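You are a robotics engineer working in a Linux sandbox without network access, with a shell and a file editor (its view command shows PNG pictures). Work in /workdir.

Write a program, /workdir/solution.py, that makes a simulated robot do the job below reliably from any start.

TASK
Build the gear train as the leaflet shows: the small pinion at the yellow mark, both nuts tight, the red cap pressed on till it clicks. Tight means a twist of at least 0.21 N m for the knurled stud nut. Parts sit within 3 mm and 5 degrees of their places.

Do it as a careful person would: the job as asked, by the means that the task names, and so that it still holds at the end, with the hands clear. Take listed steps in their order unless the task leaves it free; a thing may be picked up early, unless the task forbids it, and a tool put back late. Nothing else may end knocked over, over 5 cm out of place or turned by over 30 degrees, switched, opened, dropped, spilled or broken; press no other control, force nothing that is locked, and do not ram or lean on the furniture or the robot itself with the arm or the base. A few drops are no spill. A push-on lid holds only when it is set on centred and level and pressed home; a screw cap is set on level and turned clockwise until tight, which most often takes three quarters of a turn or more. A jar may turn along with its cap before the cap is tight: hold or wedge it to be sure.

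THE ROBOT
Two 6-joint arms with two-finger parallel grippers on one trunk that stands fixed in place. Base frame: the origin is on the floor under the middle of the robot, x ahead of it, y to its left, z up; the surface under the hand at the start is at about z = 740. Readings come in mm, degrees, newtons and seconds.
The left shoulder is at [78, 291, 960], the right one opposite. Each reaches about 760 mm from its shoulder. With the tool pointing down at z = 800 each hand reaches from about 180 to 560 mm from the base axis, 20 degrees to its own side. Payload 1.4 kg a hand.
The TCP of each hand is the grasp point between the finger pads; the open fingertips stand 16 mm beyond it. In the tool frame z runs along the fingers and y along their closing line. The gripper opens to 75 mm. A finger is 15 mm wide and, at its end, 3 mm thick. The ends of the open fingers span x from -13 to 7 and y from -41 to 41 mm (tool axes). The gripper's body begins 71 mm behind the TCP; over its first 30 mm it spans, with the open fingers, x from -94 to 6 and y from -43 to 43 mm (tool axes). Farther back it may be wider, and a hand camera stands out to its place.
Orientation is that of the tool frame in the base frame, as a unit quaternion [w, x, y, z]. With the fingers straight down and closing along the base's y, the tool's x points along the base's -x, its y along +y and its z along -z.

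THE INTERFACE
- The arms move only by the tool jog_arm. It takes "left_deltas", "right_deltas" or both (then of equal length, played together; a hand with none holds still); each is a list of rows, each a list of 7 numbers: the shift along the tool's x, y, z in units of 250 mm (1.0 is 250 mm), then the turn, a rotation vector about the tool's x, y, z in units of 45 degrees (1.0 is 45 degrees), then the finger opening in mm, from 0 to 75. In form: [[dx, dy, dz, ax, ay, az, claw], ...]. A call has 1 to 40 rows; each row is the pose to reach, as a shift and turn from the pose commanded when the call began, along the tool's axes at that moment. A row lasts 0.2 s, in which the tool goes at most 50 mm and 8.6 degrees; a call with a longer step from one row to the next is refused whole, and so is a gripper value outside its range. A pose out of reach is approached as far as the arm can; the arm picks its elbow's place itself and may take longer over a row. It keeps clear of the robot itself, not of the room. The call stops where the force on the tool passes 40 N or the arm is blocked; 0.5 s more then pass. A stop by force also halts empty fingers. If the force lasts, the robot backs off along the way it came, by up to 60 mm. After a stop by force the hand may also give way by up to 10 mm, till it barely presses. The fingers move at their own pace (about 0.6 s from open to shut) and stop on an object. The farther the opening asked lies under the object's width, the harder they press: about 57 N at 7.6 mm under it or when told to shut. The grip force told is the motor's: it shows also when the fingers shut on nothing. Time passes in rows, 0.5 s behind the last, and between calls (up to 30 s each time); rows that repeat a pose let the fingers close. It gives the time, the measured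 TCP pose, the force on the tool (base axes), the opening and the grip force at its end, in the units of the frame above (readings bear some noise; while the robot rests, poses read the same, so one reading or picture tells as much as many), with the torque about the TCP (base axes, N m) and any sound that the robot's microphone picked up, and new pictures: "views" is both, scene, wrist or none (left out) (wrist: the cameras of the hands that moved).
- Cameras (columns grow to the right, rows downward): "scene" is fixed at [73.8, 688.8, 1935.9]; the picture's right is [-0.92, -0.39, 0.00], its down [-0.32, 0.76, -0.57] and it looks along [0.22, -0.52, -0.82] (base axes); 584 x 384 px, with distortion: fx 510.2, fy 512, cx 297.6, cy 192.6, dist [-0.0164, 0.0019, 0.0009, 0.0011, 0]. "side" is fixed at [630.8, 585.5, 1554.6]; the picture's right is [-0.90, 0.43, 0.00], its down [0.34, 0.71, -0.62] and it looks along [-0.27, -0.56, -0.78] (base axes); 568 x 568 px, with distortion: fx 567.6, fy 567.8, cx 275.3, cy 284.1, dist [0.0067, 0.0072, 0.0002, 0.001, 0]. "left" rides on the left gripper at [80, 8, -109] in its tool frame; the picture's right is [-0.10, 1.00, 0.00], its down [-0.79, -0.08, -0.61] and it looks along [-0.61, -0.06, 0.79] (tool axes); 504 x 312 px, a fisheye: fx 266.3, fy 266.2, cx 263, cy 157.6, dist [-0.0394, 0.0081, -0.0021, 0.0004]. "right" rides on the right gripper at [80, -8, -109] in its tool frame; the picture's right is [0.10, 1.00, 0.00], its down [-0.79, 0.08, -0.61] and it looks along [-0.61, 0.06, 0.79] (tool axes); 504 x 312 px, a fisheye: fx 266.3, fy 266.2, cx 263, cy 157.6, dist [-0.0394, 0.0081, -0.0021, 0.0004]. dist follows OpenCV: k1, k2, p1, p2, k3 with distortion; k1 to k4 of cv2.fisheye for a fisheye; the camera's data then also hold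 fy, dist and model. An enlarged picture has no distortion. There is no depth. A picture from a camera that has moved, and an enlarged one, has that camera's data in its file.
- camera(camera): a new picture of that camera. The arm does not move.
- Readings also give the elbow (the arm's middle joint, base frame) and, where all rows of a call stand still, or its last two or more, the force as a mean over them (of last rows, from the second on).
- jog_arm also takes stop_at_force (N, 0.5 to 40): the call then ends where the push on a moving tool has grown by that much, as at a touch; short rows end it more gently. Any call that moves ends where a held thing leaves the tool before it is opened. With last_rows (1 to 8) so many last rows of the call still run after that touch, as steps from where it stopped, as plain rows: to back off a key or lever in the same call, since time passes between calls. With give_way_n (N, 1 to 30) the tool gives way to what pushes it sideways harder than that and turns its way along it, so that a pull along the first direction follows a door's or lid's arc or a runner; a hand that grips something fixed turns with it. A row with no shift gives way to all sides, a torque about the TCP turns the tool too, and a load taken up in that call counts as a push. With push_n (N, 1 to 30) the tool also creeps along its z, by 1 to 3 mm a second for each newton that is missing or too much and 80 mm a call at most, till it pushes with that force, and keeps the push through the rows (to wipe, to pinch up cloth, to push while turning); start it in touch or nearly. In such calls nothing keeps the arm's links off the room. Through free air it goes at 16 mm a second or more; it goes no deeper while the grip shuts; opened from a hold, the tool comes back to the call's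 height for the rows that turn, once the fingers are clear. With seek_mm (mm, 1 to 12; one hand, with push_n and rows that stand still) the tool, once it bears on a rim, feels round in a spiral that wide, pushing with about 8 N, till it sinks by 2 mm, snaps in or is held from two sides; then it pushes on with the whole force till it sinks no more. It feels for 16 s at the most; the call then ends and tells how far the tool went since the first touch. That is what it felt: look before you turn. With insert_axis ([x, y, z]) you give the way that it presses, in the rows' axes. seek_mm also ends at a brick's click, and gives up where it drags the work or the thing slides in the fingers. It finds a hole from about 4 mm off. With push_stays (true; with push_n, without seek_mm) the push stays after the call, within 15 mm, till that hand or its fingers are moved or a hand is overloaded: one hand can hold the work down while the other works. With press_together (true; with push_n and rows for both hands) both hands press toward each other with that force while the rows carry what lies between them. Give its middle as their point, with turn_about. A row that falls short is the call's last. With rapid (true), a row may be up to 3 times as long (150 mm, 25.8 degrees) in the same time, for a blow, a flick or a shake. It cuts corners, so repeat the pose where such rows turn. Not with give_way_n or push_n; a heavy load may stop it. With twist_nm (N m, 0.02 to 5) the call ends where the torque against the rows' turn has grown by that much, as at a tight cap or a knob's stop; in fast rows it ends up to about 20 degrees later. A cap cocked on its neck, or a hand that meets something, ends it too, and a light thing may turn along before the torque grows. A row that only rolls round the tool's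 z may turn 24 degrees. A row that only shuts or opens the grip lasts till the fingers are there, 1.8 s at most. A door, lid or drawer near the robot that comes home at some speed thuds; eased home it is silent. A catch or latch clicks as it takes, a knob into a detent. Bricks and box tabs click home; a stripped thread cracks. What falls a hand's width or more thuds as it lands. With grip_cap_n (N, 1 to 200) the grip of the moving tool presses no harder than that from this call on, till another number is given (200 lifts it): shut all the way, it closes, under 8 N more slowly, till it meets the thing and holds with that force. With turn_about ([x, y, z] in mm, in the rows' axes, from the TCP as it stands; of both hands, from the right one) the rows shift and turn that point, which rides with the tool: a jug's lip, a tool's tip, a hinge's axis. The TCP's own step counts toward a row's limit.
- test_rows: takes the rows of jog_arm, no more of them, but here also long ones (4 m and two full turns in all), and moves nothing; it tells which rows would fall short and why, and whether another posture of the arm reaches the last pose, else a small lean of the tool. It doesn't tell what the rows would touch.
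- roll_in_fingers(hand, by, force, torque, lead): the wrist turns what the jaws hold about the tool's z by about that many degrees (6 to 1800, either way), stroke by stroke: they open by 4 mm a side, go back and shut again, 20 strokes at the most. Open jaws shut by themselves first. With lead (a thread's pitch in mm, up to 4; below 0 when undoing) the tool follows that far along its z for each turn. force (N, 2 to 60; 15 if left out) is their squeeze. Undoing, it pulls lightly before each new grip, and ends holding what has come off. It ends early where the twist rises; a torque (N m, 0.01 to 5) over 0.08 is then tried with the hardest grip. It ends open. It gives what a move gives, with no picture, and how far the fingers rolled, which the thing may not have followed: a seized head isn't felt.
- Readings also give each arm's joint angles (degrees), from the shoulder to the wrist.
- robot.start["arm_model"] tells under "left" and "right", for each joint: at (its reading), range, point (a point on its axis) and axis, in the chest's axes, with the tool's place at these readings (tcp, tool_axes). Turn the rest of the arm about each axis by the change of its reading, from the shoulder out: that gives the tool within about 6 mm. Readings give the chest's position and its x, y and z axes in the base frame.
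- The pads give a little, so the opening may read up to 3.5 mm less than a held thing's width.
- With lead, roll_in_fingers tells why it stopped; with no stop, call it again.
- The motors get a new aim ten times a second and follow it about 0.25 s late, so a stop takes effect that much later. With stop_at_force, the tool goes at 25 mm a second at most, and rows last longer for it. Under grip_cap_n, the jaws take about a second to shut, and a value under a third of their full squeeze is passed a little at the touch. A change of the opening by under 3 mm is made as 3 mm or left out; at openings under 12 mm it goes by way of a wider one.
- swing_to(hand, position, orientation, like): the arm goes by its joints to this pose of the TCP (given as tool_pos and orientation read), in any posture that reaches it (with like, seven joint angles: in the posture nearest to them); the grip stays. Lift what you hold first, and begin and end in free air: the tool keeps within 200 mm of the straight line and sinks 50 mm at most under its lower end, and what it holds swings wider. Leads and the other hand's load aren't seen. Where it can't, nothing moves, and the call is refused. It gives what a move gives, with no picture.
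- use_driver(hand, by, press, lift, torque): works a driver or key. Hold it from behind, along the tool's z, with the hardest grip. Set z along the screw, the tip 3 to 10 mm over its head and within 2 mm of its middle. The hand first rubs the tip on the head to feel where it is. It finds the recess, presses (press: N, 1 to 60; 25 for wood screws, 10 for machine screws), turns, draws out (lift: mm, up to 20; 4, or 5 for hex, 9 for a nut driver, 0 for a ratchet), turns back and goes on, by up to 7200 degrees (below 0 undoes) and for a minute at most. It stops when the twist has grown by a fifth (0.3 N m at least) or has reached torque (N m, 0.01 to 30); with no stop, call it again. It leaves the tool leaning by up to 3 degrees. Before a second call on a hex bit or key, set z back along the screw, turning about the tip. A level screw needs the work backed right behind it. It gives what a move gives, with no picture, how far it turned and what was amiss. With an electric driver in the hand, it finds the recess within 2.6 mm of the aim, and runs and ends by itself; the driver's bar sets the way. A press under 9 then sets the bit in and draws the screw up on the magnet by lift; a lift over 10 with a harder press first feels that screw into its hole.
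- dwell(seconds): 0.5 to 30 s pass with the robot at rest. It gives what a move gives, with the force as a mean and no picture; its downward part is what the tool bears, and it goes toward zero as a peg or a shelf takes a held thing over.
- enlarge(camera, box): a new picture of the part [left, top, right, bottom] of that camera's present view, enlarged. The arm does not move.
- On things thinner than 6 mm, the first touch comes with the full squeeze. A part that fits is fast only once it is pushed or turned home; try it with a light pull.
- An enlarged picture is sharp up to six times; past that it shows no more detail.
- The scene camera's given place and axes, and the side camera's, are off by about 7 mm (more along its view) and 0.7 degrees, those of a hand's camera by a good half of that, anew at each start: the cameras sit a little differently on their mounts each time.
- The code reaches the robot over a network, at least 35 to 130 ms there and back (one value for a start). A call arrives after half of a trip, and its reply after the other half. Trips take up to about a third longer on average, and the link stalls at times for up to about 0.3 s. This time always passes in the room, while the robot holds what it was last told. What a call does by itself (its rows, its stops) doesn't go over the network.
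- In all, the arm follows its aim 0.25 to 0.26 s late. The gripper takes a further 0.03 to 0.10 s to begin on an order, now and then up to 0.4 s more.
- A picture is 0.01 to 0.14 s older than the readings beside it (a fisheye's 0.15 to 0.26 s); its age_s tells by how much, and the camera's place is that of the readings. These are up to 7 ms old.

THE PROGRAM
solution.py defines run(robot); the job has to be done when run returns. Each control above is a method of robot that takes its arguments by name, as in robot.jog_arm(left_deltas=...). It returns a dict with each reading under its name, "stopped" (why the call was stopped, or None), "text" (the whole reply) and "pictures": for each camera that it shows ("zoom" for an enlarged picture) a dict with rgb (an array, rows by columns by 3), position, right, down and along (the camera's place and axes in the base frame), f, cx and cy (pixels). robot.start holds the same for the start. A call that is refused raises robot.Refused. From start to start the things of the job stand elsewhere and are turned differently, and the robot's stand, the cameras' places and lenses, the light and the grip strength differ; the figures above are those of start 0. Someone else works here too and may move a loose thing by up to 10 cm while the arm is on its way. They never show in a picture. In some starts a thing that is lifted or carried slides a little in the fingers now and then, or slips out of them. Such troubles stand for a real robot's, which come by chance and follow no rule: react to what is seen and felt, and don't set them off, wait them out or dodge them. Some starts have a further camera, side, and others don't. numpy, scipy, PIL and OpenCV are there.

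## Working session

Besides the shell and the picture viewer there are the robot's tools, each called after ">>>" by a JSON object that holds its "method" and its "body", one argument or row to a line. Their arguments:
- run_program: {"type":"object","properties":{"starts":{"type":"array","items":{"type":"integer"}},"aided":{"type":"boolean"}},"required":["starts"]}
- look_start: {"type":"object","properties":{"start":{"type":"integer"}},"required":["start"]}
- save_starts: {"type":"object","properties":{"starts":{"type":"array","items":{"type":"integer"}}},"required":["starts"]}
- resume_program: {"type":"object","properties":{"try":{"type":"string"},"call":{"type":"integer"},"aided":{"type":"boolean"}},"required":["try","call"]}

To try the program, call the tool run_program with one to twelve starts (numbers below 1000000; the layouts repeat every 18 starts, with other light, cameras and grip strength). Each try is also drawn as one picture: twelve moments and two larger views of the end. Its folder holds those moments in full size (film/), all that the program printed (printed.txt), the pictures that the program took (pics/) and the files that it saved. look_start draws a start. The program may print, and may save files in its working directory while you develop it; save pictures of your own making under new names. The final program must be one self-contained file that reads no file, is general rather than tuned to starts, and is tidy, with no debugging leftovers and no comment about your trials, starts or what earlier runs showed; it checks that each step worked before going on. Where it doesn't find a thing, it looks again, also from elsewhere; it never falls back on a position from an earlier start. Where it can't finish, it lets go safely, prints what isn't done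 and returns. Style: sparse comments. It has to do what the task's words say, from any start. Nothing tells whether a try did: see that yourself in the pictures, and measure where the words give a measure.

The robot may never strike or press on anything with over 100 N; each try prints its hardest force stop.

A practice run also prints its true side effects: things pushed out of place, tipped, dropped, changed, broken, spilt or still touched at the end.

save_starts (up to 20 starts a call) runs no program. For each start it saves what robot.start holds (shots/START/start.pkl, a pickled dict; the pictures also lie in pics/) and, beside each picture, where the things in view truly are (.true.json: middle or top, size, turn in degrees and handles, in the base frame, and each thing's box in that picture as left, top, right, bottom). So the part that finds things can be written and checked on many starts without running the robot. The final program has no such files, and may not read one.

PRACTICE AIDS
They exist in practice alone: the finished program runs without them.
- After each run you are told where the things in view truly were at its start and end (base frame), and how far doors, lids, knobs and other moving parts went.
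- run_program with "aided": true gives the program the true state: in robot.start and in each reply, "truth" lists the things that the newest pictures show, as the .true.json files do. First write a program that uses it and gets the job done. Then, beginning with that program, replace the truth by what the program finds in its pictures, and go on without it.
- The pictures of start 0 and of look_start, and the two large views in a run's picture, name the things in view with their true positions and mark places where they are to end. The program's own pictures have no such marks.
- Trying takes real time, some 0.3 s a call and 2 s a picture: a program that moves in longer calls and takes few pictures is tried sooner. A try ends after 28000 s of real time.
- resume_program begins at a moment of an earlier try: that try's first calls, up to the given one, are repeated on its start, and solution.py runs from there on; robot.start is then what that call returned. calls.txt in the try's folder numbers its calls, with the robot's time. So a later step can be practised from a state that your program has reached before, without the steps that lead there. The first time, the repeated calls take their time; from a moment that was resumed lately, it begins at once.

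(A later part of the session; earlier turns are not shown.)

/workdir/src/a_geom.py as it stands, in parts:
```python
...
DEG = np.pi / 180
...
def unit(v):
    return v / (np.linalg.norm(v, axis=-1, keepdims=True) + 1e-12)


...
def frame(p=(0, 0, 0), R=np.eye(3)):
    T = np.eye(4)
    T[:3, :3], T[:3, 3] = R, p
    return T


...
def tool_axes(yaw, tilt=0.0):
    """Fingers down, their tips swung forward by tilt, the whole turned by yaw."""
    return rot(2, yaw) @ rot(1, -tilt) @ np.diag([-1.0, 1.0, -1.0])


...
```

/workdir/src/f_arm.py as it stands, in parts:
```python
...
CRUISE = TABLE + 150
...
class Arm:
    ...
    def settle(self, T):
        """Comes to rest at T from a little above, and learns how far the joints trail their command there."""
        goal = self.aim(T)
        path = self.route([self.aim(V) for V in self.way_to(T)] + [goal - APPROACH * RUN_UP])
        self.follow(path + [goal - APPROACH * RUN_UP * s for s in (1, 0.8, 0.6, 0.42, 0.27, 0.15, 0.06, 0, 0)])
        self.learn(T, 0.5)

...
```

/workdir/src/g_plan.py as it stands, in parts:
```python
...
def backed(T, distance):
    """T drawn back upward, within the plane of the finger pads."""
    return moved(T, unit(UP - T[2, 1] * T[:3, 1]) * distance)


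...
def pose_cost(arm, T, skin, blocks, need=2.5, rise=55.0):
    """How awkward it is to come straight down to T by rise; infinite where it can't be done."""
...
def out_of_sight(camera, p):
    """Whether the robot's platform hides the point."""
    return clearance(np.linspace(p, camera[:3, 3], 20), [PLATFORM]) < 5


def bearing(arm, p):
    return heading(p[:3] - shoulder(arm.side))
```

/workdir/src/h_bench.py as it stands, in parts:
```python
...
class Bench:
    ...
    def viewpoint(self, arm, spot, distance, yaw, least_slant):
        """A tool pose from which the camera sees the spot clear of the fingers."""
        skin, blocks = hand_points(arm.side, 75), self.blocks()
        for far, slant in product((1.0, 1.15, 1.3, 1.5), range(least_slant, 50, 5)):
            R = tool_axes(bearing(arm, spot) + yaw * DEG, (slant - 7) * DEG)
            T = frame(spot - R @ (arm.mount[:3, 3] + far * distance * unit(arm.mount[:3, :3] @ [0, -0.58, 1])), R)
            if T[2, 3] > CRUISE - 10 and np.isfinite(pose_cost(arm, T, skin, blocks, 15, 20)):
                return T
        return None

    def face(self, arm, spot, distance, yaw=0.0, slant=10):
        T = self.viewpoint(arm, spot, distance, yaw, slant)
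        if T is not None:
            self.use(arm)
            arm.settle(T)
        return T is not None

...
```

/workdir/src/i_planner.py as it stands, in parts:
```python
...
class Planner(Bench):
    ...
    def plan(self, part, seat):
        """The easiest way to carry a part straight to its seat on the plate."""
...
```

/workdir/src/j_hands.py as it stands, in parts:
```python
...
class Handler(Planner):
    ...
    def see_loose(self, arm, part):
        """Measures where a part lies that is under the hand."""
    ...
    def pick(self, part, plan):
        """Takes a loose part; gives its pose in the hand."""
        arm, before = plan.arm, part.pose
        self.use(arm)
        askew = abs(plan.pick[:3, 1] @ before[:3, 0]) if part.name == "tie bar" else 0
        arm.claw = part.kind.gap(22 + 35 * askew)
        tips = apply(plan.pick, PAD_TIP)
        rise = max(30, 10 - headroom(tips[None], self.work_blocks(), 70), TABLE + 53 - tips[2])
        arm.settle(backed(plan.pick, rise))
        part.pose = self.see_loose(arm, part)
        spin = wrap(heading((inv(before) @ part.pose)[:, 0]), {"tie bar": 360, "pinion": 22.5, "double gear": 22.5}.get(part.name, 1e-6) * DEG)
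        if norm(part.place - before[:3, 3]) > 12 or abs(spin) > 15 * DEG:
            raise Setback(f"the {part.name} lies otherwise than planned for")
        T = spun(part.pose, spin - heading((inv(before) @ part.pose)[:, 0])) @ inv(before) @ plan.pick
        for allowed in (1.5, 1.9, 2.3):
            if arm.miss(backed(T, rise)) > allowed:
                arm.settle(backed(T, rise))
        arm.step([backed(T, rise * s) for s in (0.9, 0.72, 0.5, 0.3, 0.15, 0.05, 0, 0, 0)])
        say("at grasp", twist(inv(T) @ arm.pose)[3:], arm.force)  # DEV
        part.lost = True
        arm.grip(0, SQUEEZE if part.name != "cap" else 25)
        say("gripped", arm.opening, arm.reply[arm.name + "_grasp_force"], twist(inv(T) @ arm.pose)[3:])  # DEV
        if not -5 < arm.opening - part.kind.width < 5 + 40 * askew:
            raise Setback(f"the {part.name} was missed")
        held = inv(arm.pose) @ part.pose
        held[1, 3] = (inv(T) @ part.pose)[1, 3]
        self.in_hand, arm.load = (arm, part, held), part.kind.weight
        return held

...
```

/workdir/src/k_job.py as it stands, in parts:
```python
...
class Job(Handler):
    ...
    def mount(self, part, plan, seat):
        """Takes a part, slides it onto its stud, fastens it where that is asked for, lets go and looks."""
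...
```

```bash
cd /workdir && cat build.py dev/hooks.py dev/lib.py dev/x5.py dev/x4.py dev/show.py dev/t43.py dev/t44.py dev/t45.py
```

```text
import glob,sys
final='final' in sys.argv
src=''.join(open(f).read() for f in sorted(glob.glob('/workdir/src/*.py')))
if final:
    src=''.join(l for l in src.splitlines(True) if not l.rstrip().endswith('# DEV'))
else:
    src+='\n\n'+open('/workdir/dev/hooks.py').read()
    for a in sys.argv[1:]: src+='\n\n'+(open(a).read() if a.endswith('.py') else 'STATE = %r'%__import__('base64').b64encode(open(a,'rb').read()))
    src+='''

_run = run
def run(robot):
    try: _run(robot)
    except Exception:
        import traceback; say(traceback.format_exc()); print('CRASH', traceback.format_exc()[-300:])
    finally: log_save()
'''
open('/workdir/solution.py','w').write(src);compile(src,'solution.py','exec');print(len(src.splitlines()),'lines')
import pickle
np.set_printoptions(precision=2, suppress=True, linewidth=200)
LOG, TXT = [], []
def say(*a):
    t = LAST.get('time', 0)
    TXT.append('%5.0f c%d p%d ' % (t, LAST.get('calls', 0), LAST.get('pics', 0)) + ' '.join('%.2f' % x if isinstance(x, (float, np.floating)) else str(x) for x in a))
    open('trace.txt', 'a').write(TXT[-1] + '\n')
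LAST = {}
def log_move(arm, options):
    r = arm.reply; LAST['time'] = r['time']; LAST['calls'] = LAST.get('calls', 0) + 1
    extra = [l for l in r['text'].split('\n') if l.strip() and not l.startswith(('time', 'left_', 'right_', 'chest', 'left joints', 'right joints', 'truth'))]
    LOG.append(dict(kind='move', arm=arm.name, time=r['time'], q=arm.q, command=arm.command, claw=arm.claw, opening=arm.opening, force=arm.force, torque=r[arm.name + '_torque'], grasp=r[arm.name + '_grasp_force'], extra=extra, options=options, stopped=r['stopped']))
    if r['stopped'] or extra: say('  reply', arm.name, r['stopped'], [e[:250] for e in extra])
def log_picture(arm, reply):
    p = dict(reply['pictures']['zoom']); p['rgb'] = cv2.imencode('.png', p['rgb'])[1]; LAST['pics'] = LAST.get('pics', 0) + 1; LAST['calls'] = LAST.get('calls', 0) + 1
    LAST['truth'] = reply.get('truth')
    LOG.append(dict(kind='zoom', n=LAST['pics'], arm=arm.name, time=LAST.get('time'), pic=p, q=arm.q, tool=arm.pose, mount=arm.mount, opening=arm.opening, truth=reply.get('truth'), fits=[]))
def log_fit(name, T, hiders=(), back=1, **more):
    Z = [e for e in LOG if e['kind'] == 'zoom']
    for e in Z[-back:]: e['fits'].append((name, T, more))
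def log_save(): pickle.dump(LOG, open('log.pkl', 'wb'))
NAME = {'bronze gear bush': 'bush', 'small pinion': 'pinion', 'short spacer': 'short spacer', 'long spacer': 'long spacer', 'double gear': 'double gear', 'brass gear': 'brass gear', 'orange tie bar': 'tie bar', 'knurled stud nut': 'nut', 'red dust cap': 'cap'}
def log_survey(bench, found):
    LOG.append(dict(kind='survey', found=[(p.name, p.pose, p.score) for p in found], kept=[(p.name, p.pose, p.score) for p in bench.loose], plate=bench.plate))
    say('survey', len(bench.loose), ' '.join('%s %.0f,%.0f %.2f;' % (p.name, *p.place[:2], p.score) for p in bench.loose))
def checkpoint(job, **more):
    P = lambda p: dict(name=p.name, pose=p.pose, lost=p.lost, rise=p.rise, fastened=p.fastened)
    st = dict(plate=job.plate, stand=job.stand, loose=[P(p) for p in job.loose], fitted=[P(p) for p in job.fitted], last=dict(LAST, truth=None),
              arms=[dict({k: v for k, v in a.__dict__.items() if k not in ('robot', 'calibration', 'reply')}, x=a.calibration.x, sightings=a.calibration.sightings) for a in job.arms])
    for a in st['arms']: a['lens'] = dict(a['lens'], rgb=a['lens']['rgb'].shape)
    st['more'] = {k: ('part', job.loose.index(v)) if isinstance(v, Part) else ('arm', job.arms.index(v)) if isinstance(v, Arm) else v for k, v in more.items()}
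    pickle.dump(st, open('state_%d.pkl' % LAST['calls'], 'wb')); say('checkpoint', LAST['calls'])
def restore(robot, blob):
    import base64
    st = pickle.loads(base64.b64decode(blob)); job = Job.__new__(Job); job.plate_lost = False; job.stand = st.get('stand', stand_blocks(frame([900, 0, 0]), 215)); LAST.update(st['last'])
    def P(d): p = Part(d['name'], d['pose']); p.__dict__.update(d); return p
    job.plate, job.loose, job.fitted, job.arms = st['plate'], [P(d) for d in st['loose']], [P(d) for d in st['fitted']], []
    for d in st['arms']:
        a = Arm.__new__(Arm); a.clicked = False; a.__dict__.update(d); a.robot = robot; a.stand = job.stand; a.calibration = Calibration(a.side); a.calibration.x, a.calibration.sightings = d['x'], d['sightings']
        a.lens['rgb'] = np.zeros(a.lens['rgb']); a.reply = robot.start; job.arms.append(a)
    return job, {k: (job.loose if v[0] == 'part' else job.arms)[v[1]] if isinstance(v, tuple) else v for k, v in st['more'].items()}
def log_start(robot): LOG.append(dict(kind='start', truth=robot.start.get('truth')))
import sys;sys.path.insert(0,'/workdir/dev')
import glob,time,pickle
for _f in sorted(glob.glob('/workdir/src/*.py')): exec(compile(open(_f).read(),_f,'exec'))
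from data import load,RUNS
from sheet import sheet
np.set_printoptions(precision=2,suppress=True,linewidth=170)
def camT(pic):
    M=np.c_[pic['right'],pic['down'],pic['along']];U,_,V=np.linalg.svd(M);return frame(pic['position'],U@V)
def nominal_mount(side):
    M=np.c_[[-0.1*side,1,0],[-0.79,-0.08*side,-0.61],[-0.61,-0.06*side,0.79]];U,_,V=np.linalg.svd(M);return frame([80,8*side,-109],U@V)
def draw(view,items,k=1.,gamma=.7,reach=None,im=None):
    if im is None: im=cv2.resize((255*(view.rgb/255.)**gamma).astype(np.uint8),None,fx=k,fy=k,interpolation=cv2.INTER_CUBIC)
    for shape,T,hiders in items:
        E=seen_edges(view,shape,T,hiders)
        if not len(E): continue
        u,n=in_picture(view,E,T);m,_,good=find_edges(view,E,T,reach or .5);r=np.abs(((u-m)*n).sum(1));sc=view.pixels_per_mm(apply(T,E[:,:3]))
        for p,g,e,s in zip((u+.5)*k-.5,good,r,sc):
            cv2.circle(im,tuple(int(v*16) for v in p),16,(255,0,0) if not g else (0,255,255) if e<max(.9,.25*s) else (255,0,255),-1,cv2.LINE_AA,4)
    return im
NAME={'bronze gear bush':'bush','small pinion':'pinion','short spacer':'short spacer','long spacer':'long spacer','double gear':'double gear','brass gear':'brass gear','orange tie bar':'tie bar','knurled stud nut':'nut','red dust cap':'cap'}
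def runs(n): return sorted(glob.glob('/workdir/runs/%03d_start*'%n))
def raw(run): return pickle.load(open(run+'/log.pkl','rb'))
def view_of(e):
    p=dict(e['pic'])
    if p['rgb'].ndim<3: p['rgb']=cv2.imdecode(p['rgb'],1)
    return View(p,e['tool']@e['mount'])
def say(*a): pass
def log_fit(*a,**k): pass
class FakeArm:
    def __init__(s,e,views): s.pose=e['tool'];s.opening=e['opening'];s.views=list(views);s.fingers=(Fingers(s.opening),s.pose)
    def view(s,*a): return view_of(s.views.pop(0))
def quick(robot):
    b = Job(robot); truth = robot.start['truth']
    LOG.append(dict(kind='start', truth=truth))
    b.find_cameras(); b.find_plate(); b.calibrate_arms(); b.find_leaflet()
    C = [t['centre'] for t in truth if 'quad' in t['name']][0]; G = frame([*b.plate[:2, 3], 0], b.plate[:3, :3]) @ inv(frame([*C[:2], 0]))
    b.loose = [Part(NAME[t['name']], G @ frame([*t['centre'][:2], TABLE], rot(2, t['yaw'] * DEG))) for t in truth if t['name'] in NAME]
    b.G = G
    return b

def run(robot):
    b = quick(robot); rng = np.random.default_rng(int(robot.start['left_tool_pos'][0] * 10))
    for part in list(b.loose):
        try:
            holds = b.holds(part, range(10, 40, 5))
            if not holds: continue
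            plan = holds[0]; arm = plan.arm; held = b.pick(part, plan)
            if rng.random() < 0.45: spot = apply(b.plate, [rng.uniform(-60, 60), rng.uniform(-110, 110), 90])
            else: spot = b.free_spots(part)[int(rng.integers(5, 40))] + UP * rng.uniform(50, 100)
            R = tool_axes(bearing(arm, spot), 35 * DEG) @ rot(0, rng.uniform(-.5, .5))
            T = frame(spot - R @ held[:3, 3], R)
            b.carry(arm, part, held, T); arm.go(T); arm.grip(75); b.in_hand, arm.load = None, 0.0
            b.recover(); arm.grip(75)
            part.pose = frame([*spot[:2], TABLE])
            view = b.look(arm, part.place, 230, 130)
            if view is None: continue
            tr = [t for t in LAST['truth'] if NAME.get(t['name']) == part.name]
            if not tr: print(part.name, 'gone'); continue
            t = min(tr, key=lambda t: norm(np.array(t['centre'][:2]) - spot[:2])); c = apply(b.G, t['centre'])
            LOG.append(dict(kind='drop', name=part.name, n=LAST['pics'], spot=spot, truth=t, centre=c, plate=b.plate, others=[(p.name, p.pose) for p in b.loose if p is not part]))
            arm.view(c, max(part.shape.radius, part.shape.height / 2) + 18)
            b.look(arm, c, 170, max(part.shape.radius, part.shape.height / 2) + 18, 30)
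            print(part.name, c - spot, t['tilt'], 'plate' if b.over_plate(spot, 10) else '')
            part.pose = frame([*c[:2], t['foot_top_z'][0]])
        except Setback as e:
            print(part.name, e); b.in_hand = None; b.recover()
def run(robot):
    b, m = restore(robot, STATE); arm, seat, held, plate = m['arm'], m['seat'], m['held'], m['plate']
    b.screw_down(arm, plate @ seat, held, THREAD)
    b.let_go(arm); b.see_seated(arm, m['part'], plate, seat)
from lib import *
run=sys.argv[1];L=raw(run if '/' in run else '/workdir/runs/'+run);Z={e['n']:e for e in L if e['kind']=='zoom'}
ims=[];ns=[int(a) for a in sys.argv[2:] if a.isdigit()]
for n in ns:
    e=Z[n];v=view_of(e);items=[(Plate() if f[0]=='plate' else SHAPES[f[0]],f[1]) for f in e['fits']]
    ims.append(draw(v,[] if 'raw' in sys.argv else [(s,T,[(Fingers(e['opening']),e['tool'])]+[i for i in items if i[0] is not s]) for s,T in items],1.25 if len(ns)<7 else .9))
sheet(ims,'/workdir/pics/a.png',3 if len(ns)<7 else 4,labels=ns)
from lib import *
D=[]
for r in runs(21):
    L=raw(r);Z={e['n']:e for e in L if e['kind']=='zoom'}
    D+=[(r[-2:],d,[Z.get(d['n']+k) for k in range(3)]) for d in L if d['kind']=='drop']
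if __name__=='__main__':
    ims=[];lab=[]
    for i,(r,d,Z) in enumerate(D):
        ims.append(cv2.resize(view_of(Z[1]).rgb,(220,220),interpolation=cv2.INTER_AREA));lab.append('%d %s %d'%(i,d['name'][:7],d['truth']['tilt']))
    sheet(ims,'/workdir/pics/a.png',8,labels=lab)
from t43 import *
out={}
for i,(r,d,Z) in list(enumerate(D))[int(sys.argv[1])::2]:
    v=view_of(Z[0]);name=d['name'];shape=SHAPES[name];hid=[(Fingers(Z[0]['opening']),Z[0]['tool'])];t0=time.time();P=d['plate']
    spots=[np.array([d['spot'][0]+x,d['spot'][1]+y,TABLE]) for x in(-62,0,62) for y in (-62,0,62)]
    spots+=[s+UP*22 for s in spots if (np.abs(apply(inv(P),s)[:2])<np.add(Plate.half,30)).all()]
    F=tumbled_in(v,name,spots,hid);t1=time.time()
    uc=v.project(d['centre']);keep=[]
    for s,T in F:
        u=v.project(apply(T,UP*shape.height/2))
        if all(norm(u-k[2])>12 for k in keep): keep.append((s,T,u))
    txt=''
    for s,T,u in keep[:4]:
        ok=norm(u-uc)<(25 if name!='tie bar' else 40)
        txt+=' %s%.2f/%d'%('*' if ok else '',s,lean(T)/DEG)
    good=[(s,T) for s,T in F if norm(v.project(apply(T,UP*shape.height/2))-uc)<(25 if name!='tie bar' else 40)][:3];res=[]
    for s,T in good:
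        v1=view_of(Z[1]);sc,fit=fit_tumbled(v1,name,T,hid,6,1.5);res.append((sc,fit.support,fit.pose))
        txt+=' | %.2f %.2f l%d e%.0f'%(sc,fit.support,lean(fit.pose)/DEG,norm(apply(fit.pose,UP*shape.height/2)-d['centre']))
    out[i]=(F,res)
    print(i,name,d['truth']['tilt'],txt,'%.0fs %.0fs'%(t1-t0,time.time()-t1),flush=True)
pickle.dump(out,open('/tmp/tum%s.pkl'%sys.argv[1],'wb'))
from t43 import *
ims=[];lab=[]
for i in [0,12,31,33,9,18,10,20,30,36,7,28]:
    r,d,Z=D[i];name=d['name'];shape=SHAPES[name];v=view_of(Z[1]);hid=[(Fingers(Z[1]['opening']),Z[1]['tool'])];tl=d['truth']['tilt']*DEG
    if name=='tie bar': Rs=[rot(2,a*DEG)@rot(1,s*tl) for a in range(0,180,3) for s in(-1,1)]
    else: Rs=[rot(2,a*DEG)@rot(1,tl) for a in range(0,360,6)]
    s,T,sh=sweep(v,shape,[frame(d['centre']-R[:,2]*shape.height/2,R) for R in Rs],5,hid);T=slide(v,T,sh,UP,UP*shape.height/2)
    f=Fit([v],shape,T,[1,1,5,5,5,1],[2,1.2,.8,.5,.5],hid,frame(apply(T,UP*shape.height/2)))
    print(i,name,'%.2f %.2f'%(s,f.support),apply(f.pose,UP*shape.height/2)-d['centre'],lean(f.pose)/DEG)
    ims.append(draw(v,[(shape,f.pose,hid)],.9));lab.append(i)
sheet(ims,'/workdir/pics/a.png',4,labels=lab)
```

```bash
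cd /workdir && python - <<'E'
import re
p='src/h_bench.py';s=open(p).read()
s=s.replace('''        for far, slant in product((1.0, 1.15, 1.3, 1.5), range(least_slant, 50, 5)):
            R = tool_axes(bearing(arm, spot) + yaw * DEG, (slant - 7) * DEG)
            T = frame(spot - R @ (arm.mount[:3, 3] + far * distance * unit(arm.mount[:3, :3] @ [0, -0.58, 1])), R)
            if T[2, 3] > CRUISE - 10 and np.isfinite(pose_cost(arm, T, skin, blocks, 15, 20)):
                return T
''','''        for swing, far, slant in product((0, 30, -30, 60, -60), (1.0, 1.15, 1.3, 1.5), range(least_slant, 50, 5)):
            R = tool_axes(bearing(arm, spot) + (yaw + swing) * DEG, (slant - 7) * DEG)
            T = frame(spot - R @ (arm.mount[:3, 3] + far * distance * unit(arm.mount[:3, :3] @ [0, -0.58, 1])), R)
            if (T[2, 3] > CRUISE - 10 and not out_of_sight(T @ arm.mount, spot)
                    and np.isfinite(pose_cost(arm, T, skin, blocks, 15, 20))):
                return T
''')
open(p,'w').write(s)
p='src/j_hands.py';s=open(p).read()
s=s.replace('''        arm.settle(backed(plan.pick, rise))
        part.pose = self.see_loose(arm, part)
''','''        if not (out_of_sight(backed(plan.pick, rise) @ arm.mount, part.place) and self.face(arm, part.place, 200, slant=0)):
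            arm.settle(backed(plan.pick, rise))
        part.pose = self.see_loose(arm, part)
''')
open(p,'w').write(s)
E
cat dev/t24.py; grep -n "plate\|calibrated\|loose bush\|SETBACK" runs/020_start111/trace.txt | head -30
```

```text
from lib import *
import json
LEAF={k:frame([x,y,TABLE],rot(2,(a+90)*DEG))@frame([-96,0,0]) for k,(x,y,a) in {0:(758,-56,-100),1:(600,-97,-90),2:(750,18,-87),3:(657,-73,-95),4:(743,0,-94),5:(706,20,-100),6:(699,-73,-98),7:(685,-61,-91),8:(667,-134,-92),13:(699,80,-98),14:(726,94,-88),15:(740,-156,-93),17:(727,-114,-92)}.items()}
def bench(k):
    class R: start=pickle.load(open(f'/workdir/shots/{k}/start.pkl','rb'))
    b=Planner(R);seen={}
    for f in glob.glob(f'/workdir/shots/{k}/pics/*.true.json'):
        for t in json.load(open(f))['things']: seen[t['name'],tuple(t['centre'])]=t
    th=list(seen.values());C=[t['centre'] for t in th if 'quad' in t['name']][0];b.plate=frame([*C[:2],Plate.level])
    b.loose=[Part(NAME[t['name']],frame([*t['centre'][:2],TABLE],rot(2,t['yaw']*DEG))) for t in th if t['name'] in NAME]
    b.stand[:]=stand_blocks(LEAF[k],215) if k in LEAF else stand_blocks(frame([900,0,0]),215);return b
def tl(T): return np.arctan2(T[2,0],-T[2,2])/DEG*-1
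if __name__=='__main__':
  for k in range(int(sys.argv[1]),18,2):
    b=bench(k);out=[];t0=time.time()
    for name,stud,z in STEPS:
        seat=frame([0,52*stud,z],rot(2,-90*DEG));opts=[(b.plan(p,seat),p) for p in b.loose if p.name==name]
        if not opts: out.append('?');b.fitted.append(Part(name,seat));continue
        pl,part=min(opts,key=lambda o:o[0][0]);s=''
        if not np.isfinite(pl[0]):
            st=b.staging(part,seat)
            if np.isfinite(st[0]): s='[%s%.0f]'%(st.arm.name[0],tl(st.pick));part.pose=st.place@inv(st.pick)@part.pose;pl=b.plan(part,seat)
        if name=='tie bar' and pl.arm: s+='(%.0f)'%apply(inv(part.pose)@pl.pick,PAD_TIP)[0]
        if pl.arm and pl.arm.detour(pl.pick,raised(pl.place,60),hand_points(pl.arm.side,30)): s+='D'
        if pl.arm and out_of_sight(backed(pl.pick,40)@pl.arm.mount,part.place): s+='H'
        out.append(s+('%s%.0f:%.0f'%(pl[1].name[0],tl(pl.pick),pl[0]) if np.isfinite(pl[0]) else 'NONE'))
        b.loose.remove(part);part.pose=seat;b.fitted.append(part)
    print(k,b.plate[:2,3],' '.join(out),'%.0fs'%(time.time()-t0))
3:   12 c8 p4 plate left 0.67 490 [295.33 -72.55 757.93] [2.48 3.12 2.34]
4:   17 c10 p5 plate left 0.81 469 [317.01 -93.37 762.29] [0.27 1.18 1.61]
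5:   24 c12 p6 plate left 0.80 510 [321.43 -96.53 762.06] [0.01 0.54 0.32]
6:   28 c14 p7 plate left 0.81 466 [323.02 -96.85 762.31] [0.25 0.48 0.43]
7:   32 c16 p8 plate left 0.76 483 [322.75 -95.47 762.1 ] [-0.09 -0.15  0.18]
8:   32 c16 p8 calibrated left 5 [-0.   -0.46  0.4  -4.26 -1.36  2.68] [322.57 -95.09] -0.03
9:   43 c20 p9 plate right 0.63 482 [ 295.38 -107.05  762.46] [-0.47  1.97  0.43]
10:   50 c22 p10 plate right 0.68 490 [ 312.46 -105.03  764.72] [-0.2   0.55 -0.75]
11:   56 c24 p11 plate right 0.74 485 [316.93 -98.49 762.14] [-0.48  1.45 -0.23]
12:   60 c26 p12 plate right 0.63 514 [318.05 -98.36 758.86] [ 0.1   0.38 -0.16]
13:   60 c26 p12 calibrated right 4 [-0.12  0.34 -0.57 -2.46  0.83  0.35] [317.06 -99.8 ] -0.26
16:  145 c54 p25 loose bush 0.28 0.91 [ 0.36  0.48 -2.17] -2.17 [-0.03  0.16 -0.48]
20:  158 c61 p27 plate 0.80 540 [ 0.04  0.88 -1.35] [0.22 0.54 0.01]
26:  168 c68 p29 plate 0.71 663 [0.2  0.09 0.5 ] [ 0.03 -0.13 -0.01]
29:  178 c71 p30 loose bush 0.26 0.90 [-0.99 -3.06 -0.82] -0.82 [-0.51  0.24 -0.51]
33:  196 c79 p32 plate 0.82 609 [-0.13 -0.68  0.41] [-0.15 -0.18  0.  ]
39:  206 c86 p34 plate 0.83 552 [-0.68 -0.96  0.43] [-0.    0.32 -0.08]
42:  217 c89 p35 loose bush 0.07 0.30 [-1.41  0.86  0.34] 0.34 [-0.97  0.37 -0.65]
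43:  217 c89 p35 SETBACK the bush is not where it was seen
46:  227 c93 p37 loose bush 0.05 0.24 [0.53 0.21 0.23] 0.23 [-0.83  0.36 -0.6 ]
47:  227 c93 p37 SETBACK the bush is not where it was seen
50:  236 c97 p39 loose bush 0.07 0.27 [0.05 0.52 0.34] 0.34 [-0.89  0.37 -0.66]
51:  236 c97 p39 SETBACK the bush is not where it was seen
54:  245 c101 p41 loose bush 0.05 0.27 [0.01 0.83 0.22] 0.22 [-0.9   0.37 -0.62]
55:  245 c101 p41 SETBACK the bush is not where it was seen
58:  254 c105 p43 loose bush 0.06 0.25 [-0.31  0.72  0.21] 0.21 [-0.87  0.36 -0.64]
59:  254 c105 p43 SETBACK the bush is not where it was seen
62:  264 c109 p45 loose bush 0.06 0.27 [-0.29  0.59  0.12] 0.12 [-0.88  0.36 -0.65]
63:  264 c109 p45 SETBACK the bush is not where it was seen
66:  273 c113 p47 loose bush 0.07 0.27 [-0.61  0.26  0.34] 0.34 [-0.9   0.37 -0.65]
```

```bash
cd /workdir && python build.py
```

```text
1815 lines
```

>>> {"method": "run_program", "body": {
  "starts": [129,132,137,142,128,133,134,135]
}}

```text
start 129: the program ran to its end; ended at 455 s after 168 calls; force stops 0; side effects: none; picture: runs/022_start129/film.png
truly, at the start (base frame, mm): bronze gear bush middle [461.0, -35.0, 761.0], turned -62.0 degrees; bronze gear bush middle [191.0, -104.0, 761.0], turned 16.0 degrees; bronze gear bush middle [287.0, 239.0, 761.0], turned 84.0 degrees; small pinion middle [329.0, 61.0, 746.0], turned 67.0 degrees; short spacer middle [388.0, -21.0, 746.0], turned -89.0 degrees; long spacer middle [430.0, 233.0, 752.0], turned 33.0 degrees; double gear middle [237.0, -287.0, 758.0], turned -177.0 degrees; brass gear middle [259.0, -453.0, 752.0], turned -117.0 degrees; orange tie bar middle [445.0, -422.0, 745.0], turned -139.0 degrees; knurled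 stud nut middle [388.0, 177.0, 749.0], turned -135.0 degrees; knurled stud nut middle [476.0, 20.0, 749.0], turned -107.0 degrees; red dust cap middle [409.0, -273.0, 748.0], turned 81.0 degrees; green gear quadrant middle [305.0, -100.0, 784.0], turned -90.0 degrees; leaflet middle [657.0, -73.0, 873.0], turned -95.0 degrees
truly, at the end (base frame, mm): bronze gear bush middle [305.0, -48.0, 783.0], turned -51.0 degrees; bronze gear bush middle [191.0, -104.0, 761.0], turned 16.0 degrees; bronze gear bush middle [305.0, -100.0, 783.0], turned 50.0 degrees; small pinion middle [329.0, 61.0, 746.0], turned 67.0 degrees; short spacer middle [388.0, -21.0, 746.0], turned -89.0 degrees; long spacer middle [430.0, 233.0, 752.0], turned 33.0 degrees; double gear middle [237.0, -287.0, 758.0], turned -177.0 degrees; brass gear middle [259.0, -453.0, 752.0], turned -117.0 degrees; orange tie bar middle [445.0, -422.0, 745.0], turned -139.0 degrees; knurled stud nut middle [388.0, 177.0, 749.0], turned -135.0 degrees; knurled stud nut middle [476.0, 20.0, 749.0], turned -107.0 degrees; red dust cap middle [409.0, -273.0, 748.0], turned 81.0 degrees; green gear quadrant middle [305.0, -100.0, 784.0], turned -90.0 degrees
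fitting the bush: the bush is not where it was seen
fitting the bush: the bush is not where it was seen
fitting the bush: the bush is not where it was seen
fitting the bush: the bush is not where it was seen
fitting the bush: the bush is not where it was seen
fitting the bush: a pose was out of reach
fitting the bush: a pose was out of reach
fitting the bush: the bush is not where it was seen
fitting the bush: the bush is not where it was seen
fitting the bush: the bush is not where it was seen
fitting the bush: the bush is not where it was seen
fitting the bush: the bush is not where it was seen
fitting the bush: a pose was out of reach
fitting the bush: a pose was out of reach
fitting the bush: a pose was out of reach
fitting the bush: the bush is not where it was seen
Stopped: fitting the bush did not work out. Not fitted: bush, pinion, short spacer, double gear, long spacer, brass gear, tie bar, nut, nut, cap.

start 132: the program ran to its end; ended at 1289 s after 575 calls; force stops 0; side effects: none; picture: runs/022_start132/film.png
truly, at the start (base frame, mm): bronze gear bush middle [303.0, 20.0, 761.0], turned -160.0 degrees; bronze gear bush middle [303.0, -63.0, 761.0], turned -40.0 degrees; bronze gear bush middle [470.0, 272.0, 761.0], turned -143.0 degrees; small pinion middle [471.0, 169.0, 746.0], turned -76.0 degrees; short spacer middle [382.0, 192.0, 746.0], turned -29.0 degrees; long spacer middle [514.0, -31.0, 752.0], turned -44.0 degrees; double gear middle [382.0, -297.0, 758.0], turned 83.0 degrees; brass gear middle [321.0, -409.0, 752.0], turned -77.0 degrees; orange tie bar middle [401.0, -198.0, 745.0], turned 9.0 degrees; knurled stud nut middle [317.0, 183.0, 749.0], turned -175.0 degrees; knurled stud nut middle [536.0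, 313.0, 749.0], turned 130.0 degrees; red dust cap middle [520.0, -113.0, 748.0], turned 122.0 degrees; green gear quadrant middle [405.0, 0.0, 784.0], turned -90.0 degrees
truly, at the end (base frame, mm): bronze gear bush middle [405.0, -52.0, 783.0], turned -171.0 degrees; bronze gear bush middle [405.0, 0.0, 783.0], turned -49.0 degrees; bronze gear bush middle [405.0, 52.0, 783.0], turned -178.0 degrees; small pinion middle [405.0, 52.0, 772.0], turned -103.0 degrees; short spacer middle [405.0, -52.0, 772.0], turned -23.0 degrees; long spacer middle [405.0, 52.0, 790.0], turned -35.0 degrees; double gear middle [406.0, 0.0, 784.0], turned 163.0 degrees; brass gear middle [405.0, -52.0, 791.0], turned 10.0 degrees; orange tie bar middle [405.0, 0.0, 809.0], turned -90.0 degrees; knurled stud nut middle [405.0, -52.0, 823.0], turned 158.0 degrees; knurled stud nut middle [405.0, 52.0, 823.0], turned 70.0 degrees; red dust cap middle [405.0, 0.0, 822.0], turned 133.0 degrees
fitting the short spacer: the short spacer is not where it was seen
The gear train is built.

start 137: the program ran to its end; ended at 1473 s after 638 calls; force stops 0; side effects: none; picture: runs/022_start137/film.png
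truly, at the start (base frame, mm): bronze gear bush middle [402.0, 371.0, 761.0], turned 69.0 degrees; bronze gear bush middle [365.0, 64.0, 761.0], turned 50.0 degrees; bronze gear bush middle [383.0, 297.0, 761.0], turned -13.0 degrees; small pinion middle [476.0, 156.0, 746.0], turned 83.0 degrees; short spacer middle [489.0, 331.0, 746.0], turned 17.0 degrees; long spacer middle [608.0, 244.0, 752.0], turned 102.0 degrees; double gear middle [391.0, -122.0, 758.0], turned 4.0 degrees; brass gear middle [459.0, -400.0, 752.0], turned -104.0 degrees; orange tie bar middle [624.0, -189.0, 745.0], turned -76.0 degrees; knurled stud nut middle [566.0, 107.0, 749.0], turned -32.0 degrees; knurled stud nut middle [627.0, 102.0, 749.0], turned -177.0 degrees; red dust cap middle [468.0, -319.0, 748.0], turned -174.0 degrees; green gear quadrant middle [505.0, -50.0, 784.0], turned -90.0 degrees
truly, at the end (base frame, mm): bronze gear bush middle [505.0, -102.0, 783.0], turned -21.0 degrees; bronze gear bush middle [505.0, -50.0, 783.0], turned 26.0 degrees; bronze gear bush middle [505.0, 2.0, 783.0], turned -48.0 degrees; small pinion middle [505.0, 2.0, 772.0], turned 36.0 degrees; short spacer middle [505.0, -102.0, 772.0], turned -50.0 degrees; long spacer middle [505.0, 2.0, 790.0], turned 60.0 degrees; double gear middle [505.0, -50.0, 784.0], turned 30.0 degrees; brass gear middle [505.0, -101.0, 791.0], turned -49.0 degrees; orange tie bar middle [505.0, -50.0, 809.0], turned -90.0 degrees; knurled stud nut middle [505.0, 2.0, 823.0], turned -71.0 degrees; knurled stud nut middle [505.0, -102.0, 823.0], turned 145.0 degrees; red dust cap middle [505.0, -50.0, 822.0], turned -138.0 degrees; green gear quadrant middle [505.0, -50.0, 784.0], turned -90.0 degrees
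fitting the tie bar: the tie bar is not where it was seen
fitting the tie bar: the tie bar is not where it was seen
fitting the nut: row 1 steps farther than a row can; nothing moved
The gear train is built.

start 142: the program ran to its end; ended at 1960 s after 678 calls; force stops 0; side effects: none; picture: runs/022_start142/film.png
truly, at the start (base frame, mm): bronze gear bush middle [346.0, 10.0, 761.0], turned -73.0 degrees; bronze gear bush middle [358.0, 250.0, 761.0], turned -131.0 degrees; bronze gear bush middle [419.0, 280.0, 761.0], turned 105.0 degrees; small pinion middle [567.0, 108.0, 746.0], turned -5.0 degrees; short spacer middle [572.0, -38.0, 746.0], turned 85.0 degrees; long spacer middle [543.0, 39.0, 752.0], turned -106.0 degrees; double gear middle [368.0, -265.0, 758.0], turned 60.0 degrees; brass gear middle [331.0, -419.0, 752.0], turned -5.0 degrees; orange tie bar middle [535.0, -428.0, 745.0], turned -67.0 degrees; knurled stud nut middle [394.0, 168.0, 749.0], turned 165.0 degrees; knurled stud nut middle [525.0, 184.0, 749.0], turned 75.0 degrees; red dust cap middle [582.0, -203.0, 748.0], turned -157.0 degrees; green gear quadrant middle [455.0, -50.0, 784.0], turned -90.0 degrees
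truly, at the end (base frame, mm): bronze gear bush middle [455.0, -50.0, 783.0], turned -81.0 degrees; bronze gear bush middle [455.0, 2.0, 783.0], turned -154.0 degrees; bronze gear bush middle [455.0, -102.0, 783.0], turned 59.0 degrees; small pinion middle [456.0, 2.0, 772.0], turned -34.0 degrees; short spacer middle [585.0, -208.0, 752.0], turned 126.0 degrees; long spacer middle [543.0, 39.0, 752.0], turned -106.0 degrees; double gear middle [368.0, -265.0, 758.0], turned 60.0 degrees; brass gear middle [331.0, -419.0, 752.0], turned -5.0 degrees; orange tie bar middle [535.0, -428.0, 745.0], turned -67.0 degrees; knurled stud nut middle [394.0, 168.0, 749.0], turned 165.0 degrees; knurled stud nut middle [525.0, 184.0, 749.0], turned 75.0 degrees; red dust cap middle [597.0, -229.0, 748.0], turned -156.0 degrees; green gear quadrant middle [455.0, -50.0, 784.0], turned -90.0 degrees
fitting the short spacer: stopped in row 9 (right hand): the held thing left the tool; the comma
fitting the short spacer: the short spacer is not where it was seen
fitting the short spacer: the short spacer is not where it was seen
fitting the short spacer: the short spacer is not where it was seen
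fitting the short spacer: the short spacer is not where it was seen
fitting the short spacer: the short spacer is not where it was seen
fitting the short spacer: the short spacer is not where it was seen
fitting the short spacer: the short spacer is not where it was seen
fitting the short spacer: the short spacer is not where it was seen
fitting the short spacer: the short spacer is not where it was seen
fitting the short spacer: the short spacer is not where it was seen
fitting the short spacer: the short spacer is not where it was seen
fitting the short spacer: the short spacer is not where it was seen
fitting the short spacer: the short spacer is not where it was seen
fitting the short spacer: the short spacer is not where it was seen
fitting the short spacer: the short spacer is not where it was seen
Stopped: fitting the short spacer did not work out. Not fitted: short spacer, double gear, long spacer, brass gear, tie bar, nut, nut, cap.

start 128: the program ran to its end; ended at 1350 s after 597 calls; force stops 0; side effects: none; picture: runs/022_start128/film.png
truly, at the start (base frame, mm): bronze gear bush middle [494.0, 247.0, 761.0], turned -113.0 degrees; bronze gear bush middle [343.0, -48.0, 761.0], turned -175.0 degrees; bronze gear bush middle [339.0, 235.0, 761.0], turned 116.0 degrees; small pinion middle [352.0, 126.0, 746.0], turned 57.0 degrees; short spacer middle [325.0, -1.0, 746.0], turned 36.0 degrees; long spacer middle [545.0, 40.0, 752.0], turned -24.0 degrees; double gear middle [418.0, -194.0, 758.0], turned -146.0 degrees; brass gear middle [453.0, -397.0, 752.0], turned 41.0 degrees; orange tie bar middle [550.0, -131.0, 745.0], turned -82.0 degrees; knurled stud nut middle [429.0, 162.0, 749.0], turned -55.0 degrees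; knurled stud nut middle [711.0, 283.0, 749.0], turned -127.0 degrees; red dust cap middle [562.0, -260.0, 748.0], turned -75.0 degrees; green gear quadrant middle [455.0, 0.0, 784.0], turned -90.0 degrees
truly, at the end (base frame, mm): bronze gear bush middle [455.0, 52.0, 783.0], turned -137.0 degrees; bronze gear bush middle [455.0, -52.0, 783.0], turned 173.0 degrees; bronze gear bush middle [455.0, 0.0, 783.0], turned 93.0 degrees; small pinion middle [455.0, 52.0, 772.0], turned 58.0 degrees; short spacer middle [455.0, -52.0, 772.0], turned 25.0 degrees; long spacer middle [456.0, 53.0, 790.0], turned -47.0 degrees; double gear middle [455.0, 0.0, 784.0], turned -112.0 degrees; brass gear middle [455.0, -52.0, 791.0], turned 104.0 degrees; orange tie bar middle [455.0, 0.0, 809.0], turned -90.0 degrees; knurled stud nut middle [455.0, 52.0, 823.0], turned -82.0 degrees; knurled stud nut middle [455.0, -52.0, 823.0], turned -178.0 degrees; red dust cap middle [455.0, 0.0, 822.0], turned -41.0 degrees
fitting the nut: the nut does not lie in the hand as it should
The gear train is built.

start 133: the program ran to its end; ended at 1352 s after 612 calls; force stops 0; side effects: none; picture: runs/022_start133/film.png
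truly, at the start (base frame, mm): bronze gear bush middle [291.0, 208.0, 761.0], turned 48.0 degrees; bronze gear bush middle [499.0, -26.0, 761.0], turned 132.0 degrees; bronze gear bush middle [345.0, 110.0, 761.0], turned -41.0 degrees; small pinion middle [456.0, 137.0, 746.0], turned -122.0 degrees; short spacer middle [471.0, 331.0, 746.0], turned -138.0 degrees; long spacer middle [263.0, 102.0, 752.0], turned -54.0 degrees; double gear middle [358.0, -267.0, 758.0], turned 170.0 degrees; brass gear middle [315.0, -385.0, 752.0], turned -135.0 degrees; orange tie bar middle [472.0, -270.0, 745.0], turned 71.0 degrees; knurled stud nut middle [519.0, 208.0, 749.0], turned 149.0 degrees; knurled stud nut middle [547.0, 292.0, 749.0], turned -76.0 degrees; red dust cap middle [468.0, -400.0, 748.0], turned -1.0 degrees; green gear quadrant middle [405.0, -50.0, 784.0], turned -90.0 degrees; leaflet middle [685.0, -61.0, 873.0], turned -91.0 degrees
truly, at the end (base frame, mm): bronze gear bush middle [405.0, -102.0, 783.0], turned 37.0 degrees; bronze gear bush middle [405.0, 2.0, 783.0], turned 150.0 degrees; bronze gear bush middle [405.0, -50.0, 783.0], turned -48.0 degrees; small pinion middle [405.0, 3.0, 772.0], turned -153.0 degrees; short spacer middle [405.0, -102.0, 772.0], turned 166.0 degrees; long spacer middle [405.0, 2.0, 790.0], turned -32.0 degrees; double gear middle [405.0, -50.0, 784.0], turned -136.0 degrees; brass gear middle [405.0, -102.0, 791.0], turned -74.0 degrees; orange tie bar middle [405.0, -50.0, 809.0], turned -90.0 degrees; knurled stud nut middle [405.0, -102.0, 823.0], turned 93.0 degrees; knurled stud nut middle [405.0, 2.0, 823.0], turned -136.0 degrees; red dust cap middle [405.0, -50.0, 822.0], turned 44.0 degrees;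 green gear quadrant middle [405.0, -50.0, 784.0], turned -90.0 degrees
fitting the brass gear: the brass gear is not where it was seen
The gear train is built.

start 134: the program ran to its end; ended at 1346 s after 588 calls; force stops 0; side effects: none; picture: runs/022_start134/film.png
truly, at the start (base frame, mm): bronze gear bush middle [319.0, 402.0, 761.0], turned 88.0 degrees; bronze gear bush middle [214.0, 131.0, 761.0], turned 35.0 degrees; bronze gear bush middle [674.0, 126.0, 761.0], turned 169.0 degrees; small pinion middle [286.0, 147.0, 746.0], turned -53.0 degrees; short spacer middle [380.0, 125.0, 746.0], turned -87.0 degrees; long spacer middle [463.0, 32.0, 752.0], turned 82.0 degrees; double gear middle [338.0, -235.0, 758.0], turned 72.0 degrees; brass gear middle [395.0, -455.0, 752.0], turned 72.0 degrees; orange tie bar middle [217.0, -110.0, 745.0], turned -101.0 degrees; knurled stud nut middle [531.0, 137.0, 749.0], turned -11.0 degrees; knurled stud nut middle [397.0, 240.0, 749.0], turned 49.0 degrees; red dust cap middle [530.0, -108.0, 748.0], turned -102.0 degrees; green gear quadrant middle [355.0, -50.0, 784.0], turned -90.0 degrees; leaflet middle [667.0, -134.0, 873.0], turned -92.0 degrees
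truly, at the end (base frame, mm): bronze gear bush middle [355.0, 2.0, 783.0], turned 21.0 degrees; bronze gear bush middle [355.0, -50.0, 783.0], turned 76.0 degrees; bronze gear bush middle [355.0, -102.0, 783.0], turned 136.0 degrees; small pinion middle [355.0, 2.0, 772.0], turned -58.0 degrees; short spacer middle [355.0, -102.0, 772.0], turned -108.0 degrees; long spacer middle [355.0, 2.0, 790.0], turned 71.0 degrees; double gear middle [356.0, -50.0, 784.0], turned 112.0 degrees; brass gear middle [355.0, -102.0, 791.0], turned 164.0 degrees; orange tie bar middle [355.0, -50.0, 809.0], turned -90.0 degrees; knurled stud nut middle [355.0, -102.0, 823.0], turned -59.0 degrees; knurled stud nut middle [355.0, 2.0, 823.0], turned 0.0 degrees; red dust cap middle [355.0, -50.0, 822.0], turned -56.0 degrees; green gear quadrant middle [355.0, -50.0, 784.0], turned -90.0 degrees
fitting the bush: the bush is not where it was seen
The gear train is built.

start 135: the program ran to its end; ended at 1324 s after 577 calls; force stops 0; side effects: none; picture: runs/022_start135/film.png
truly, at the start (base frame, mm): bronze gear bush middle [474.0, 134.0, 761.0], turned -131.0 degrees; bronze gear bush middle [282.0, 176.0, 761.0], turned 96.0 degrees; bronze gear bush middle [213.0, -20.0, 761.0], turned -157.0 degrees; small pinion middle [307.0, 66.0, 746.0], turned 16.0 degrees; short spacer middle [307.0, 130.0, 746.0], turned -16.0 degrees; long spacer middle [440.0, -98.0, 752.0], turned 43.0 degrees; double gear middle [234.0, -193.0, 758.0], turned -96.0 degrees; brass gear middle [338.0, -401.0, 752.0], turned -162.0 degrees; orange tie bar middle [475.0, -392.0, 745.0], turned 152.0 degrees; knurled stud nut middle [470.0, 43.0, 749.0], turned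 -14.0 degrees; knurled stud nut middle [483.0, 308.0, 749.0], turned -171.0 degrees; red dust cap middle [452.0, -160.0, 748.0], turned 125.0 degrees; green gear quadrant middle [355.0, -100.0, 784.0], turned -90.0 degrees; leaflet middle [677.0, -159.0, 873.0], turned -84.0 degrees
truly, at the end (base frame, mm): bronze gear bush middle [355.0, -48.0, 783.0], turned -166.0 degrees; bronze gear bush middle [355.0, -100.0, 783.0], turned 79.0 degrees; bronze gear bush middle [355.0, -152.0, 783.0], turned 99.0 degrees; small pinion middle [355.0, -48.0, 772.0], turned 21.0 degrees; short spacer middle [354.0, -152.0, 772.0], turned -52.0 degrees; long spacer middle [355.0, -48.0, 790.0], turned 68.0 degrees; double gear middle [355.0, -100.0, 784.0], turned -102.0 degrees; brass gear middle [355.0, -152.0, 791.0], turned -80.0 degrees; orange tie bar middle [355.0, -100.0, 809.0], turned -90.0 degrees; knurled stud nut middle [355.0, -48.0, 823.0], turned -30.0 degrees; knurled stud nut middle [355.0, -152.0, 823.0], turned 117.0 degrees; red dust cap middle [355.0, -100.0, 822.0], turned 136.0 degrees; green gear quadrant middle [355.0, -100.0, 784.0], turned -90.0 degrees; leaflet middle [677.0, -159.0, 873.0], turned -84.0 degrees
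fitting the bush: a pose was out of reach
fitting the pinion: the pinion is not where it was seen
fitting the nut: row 1 steps farther than a row can; nothing moved
The gear train is built.
```

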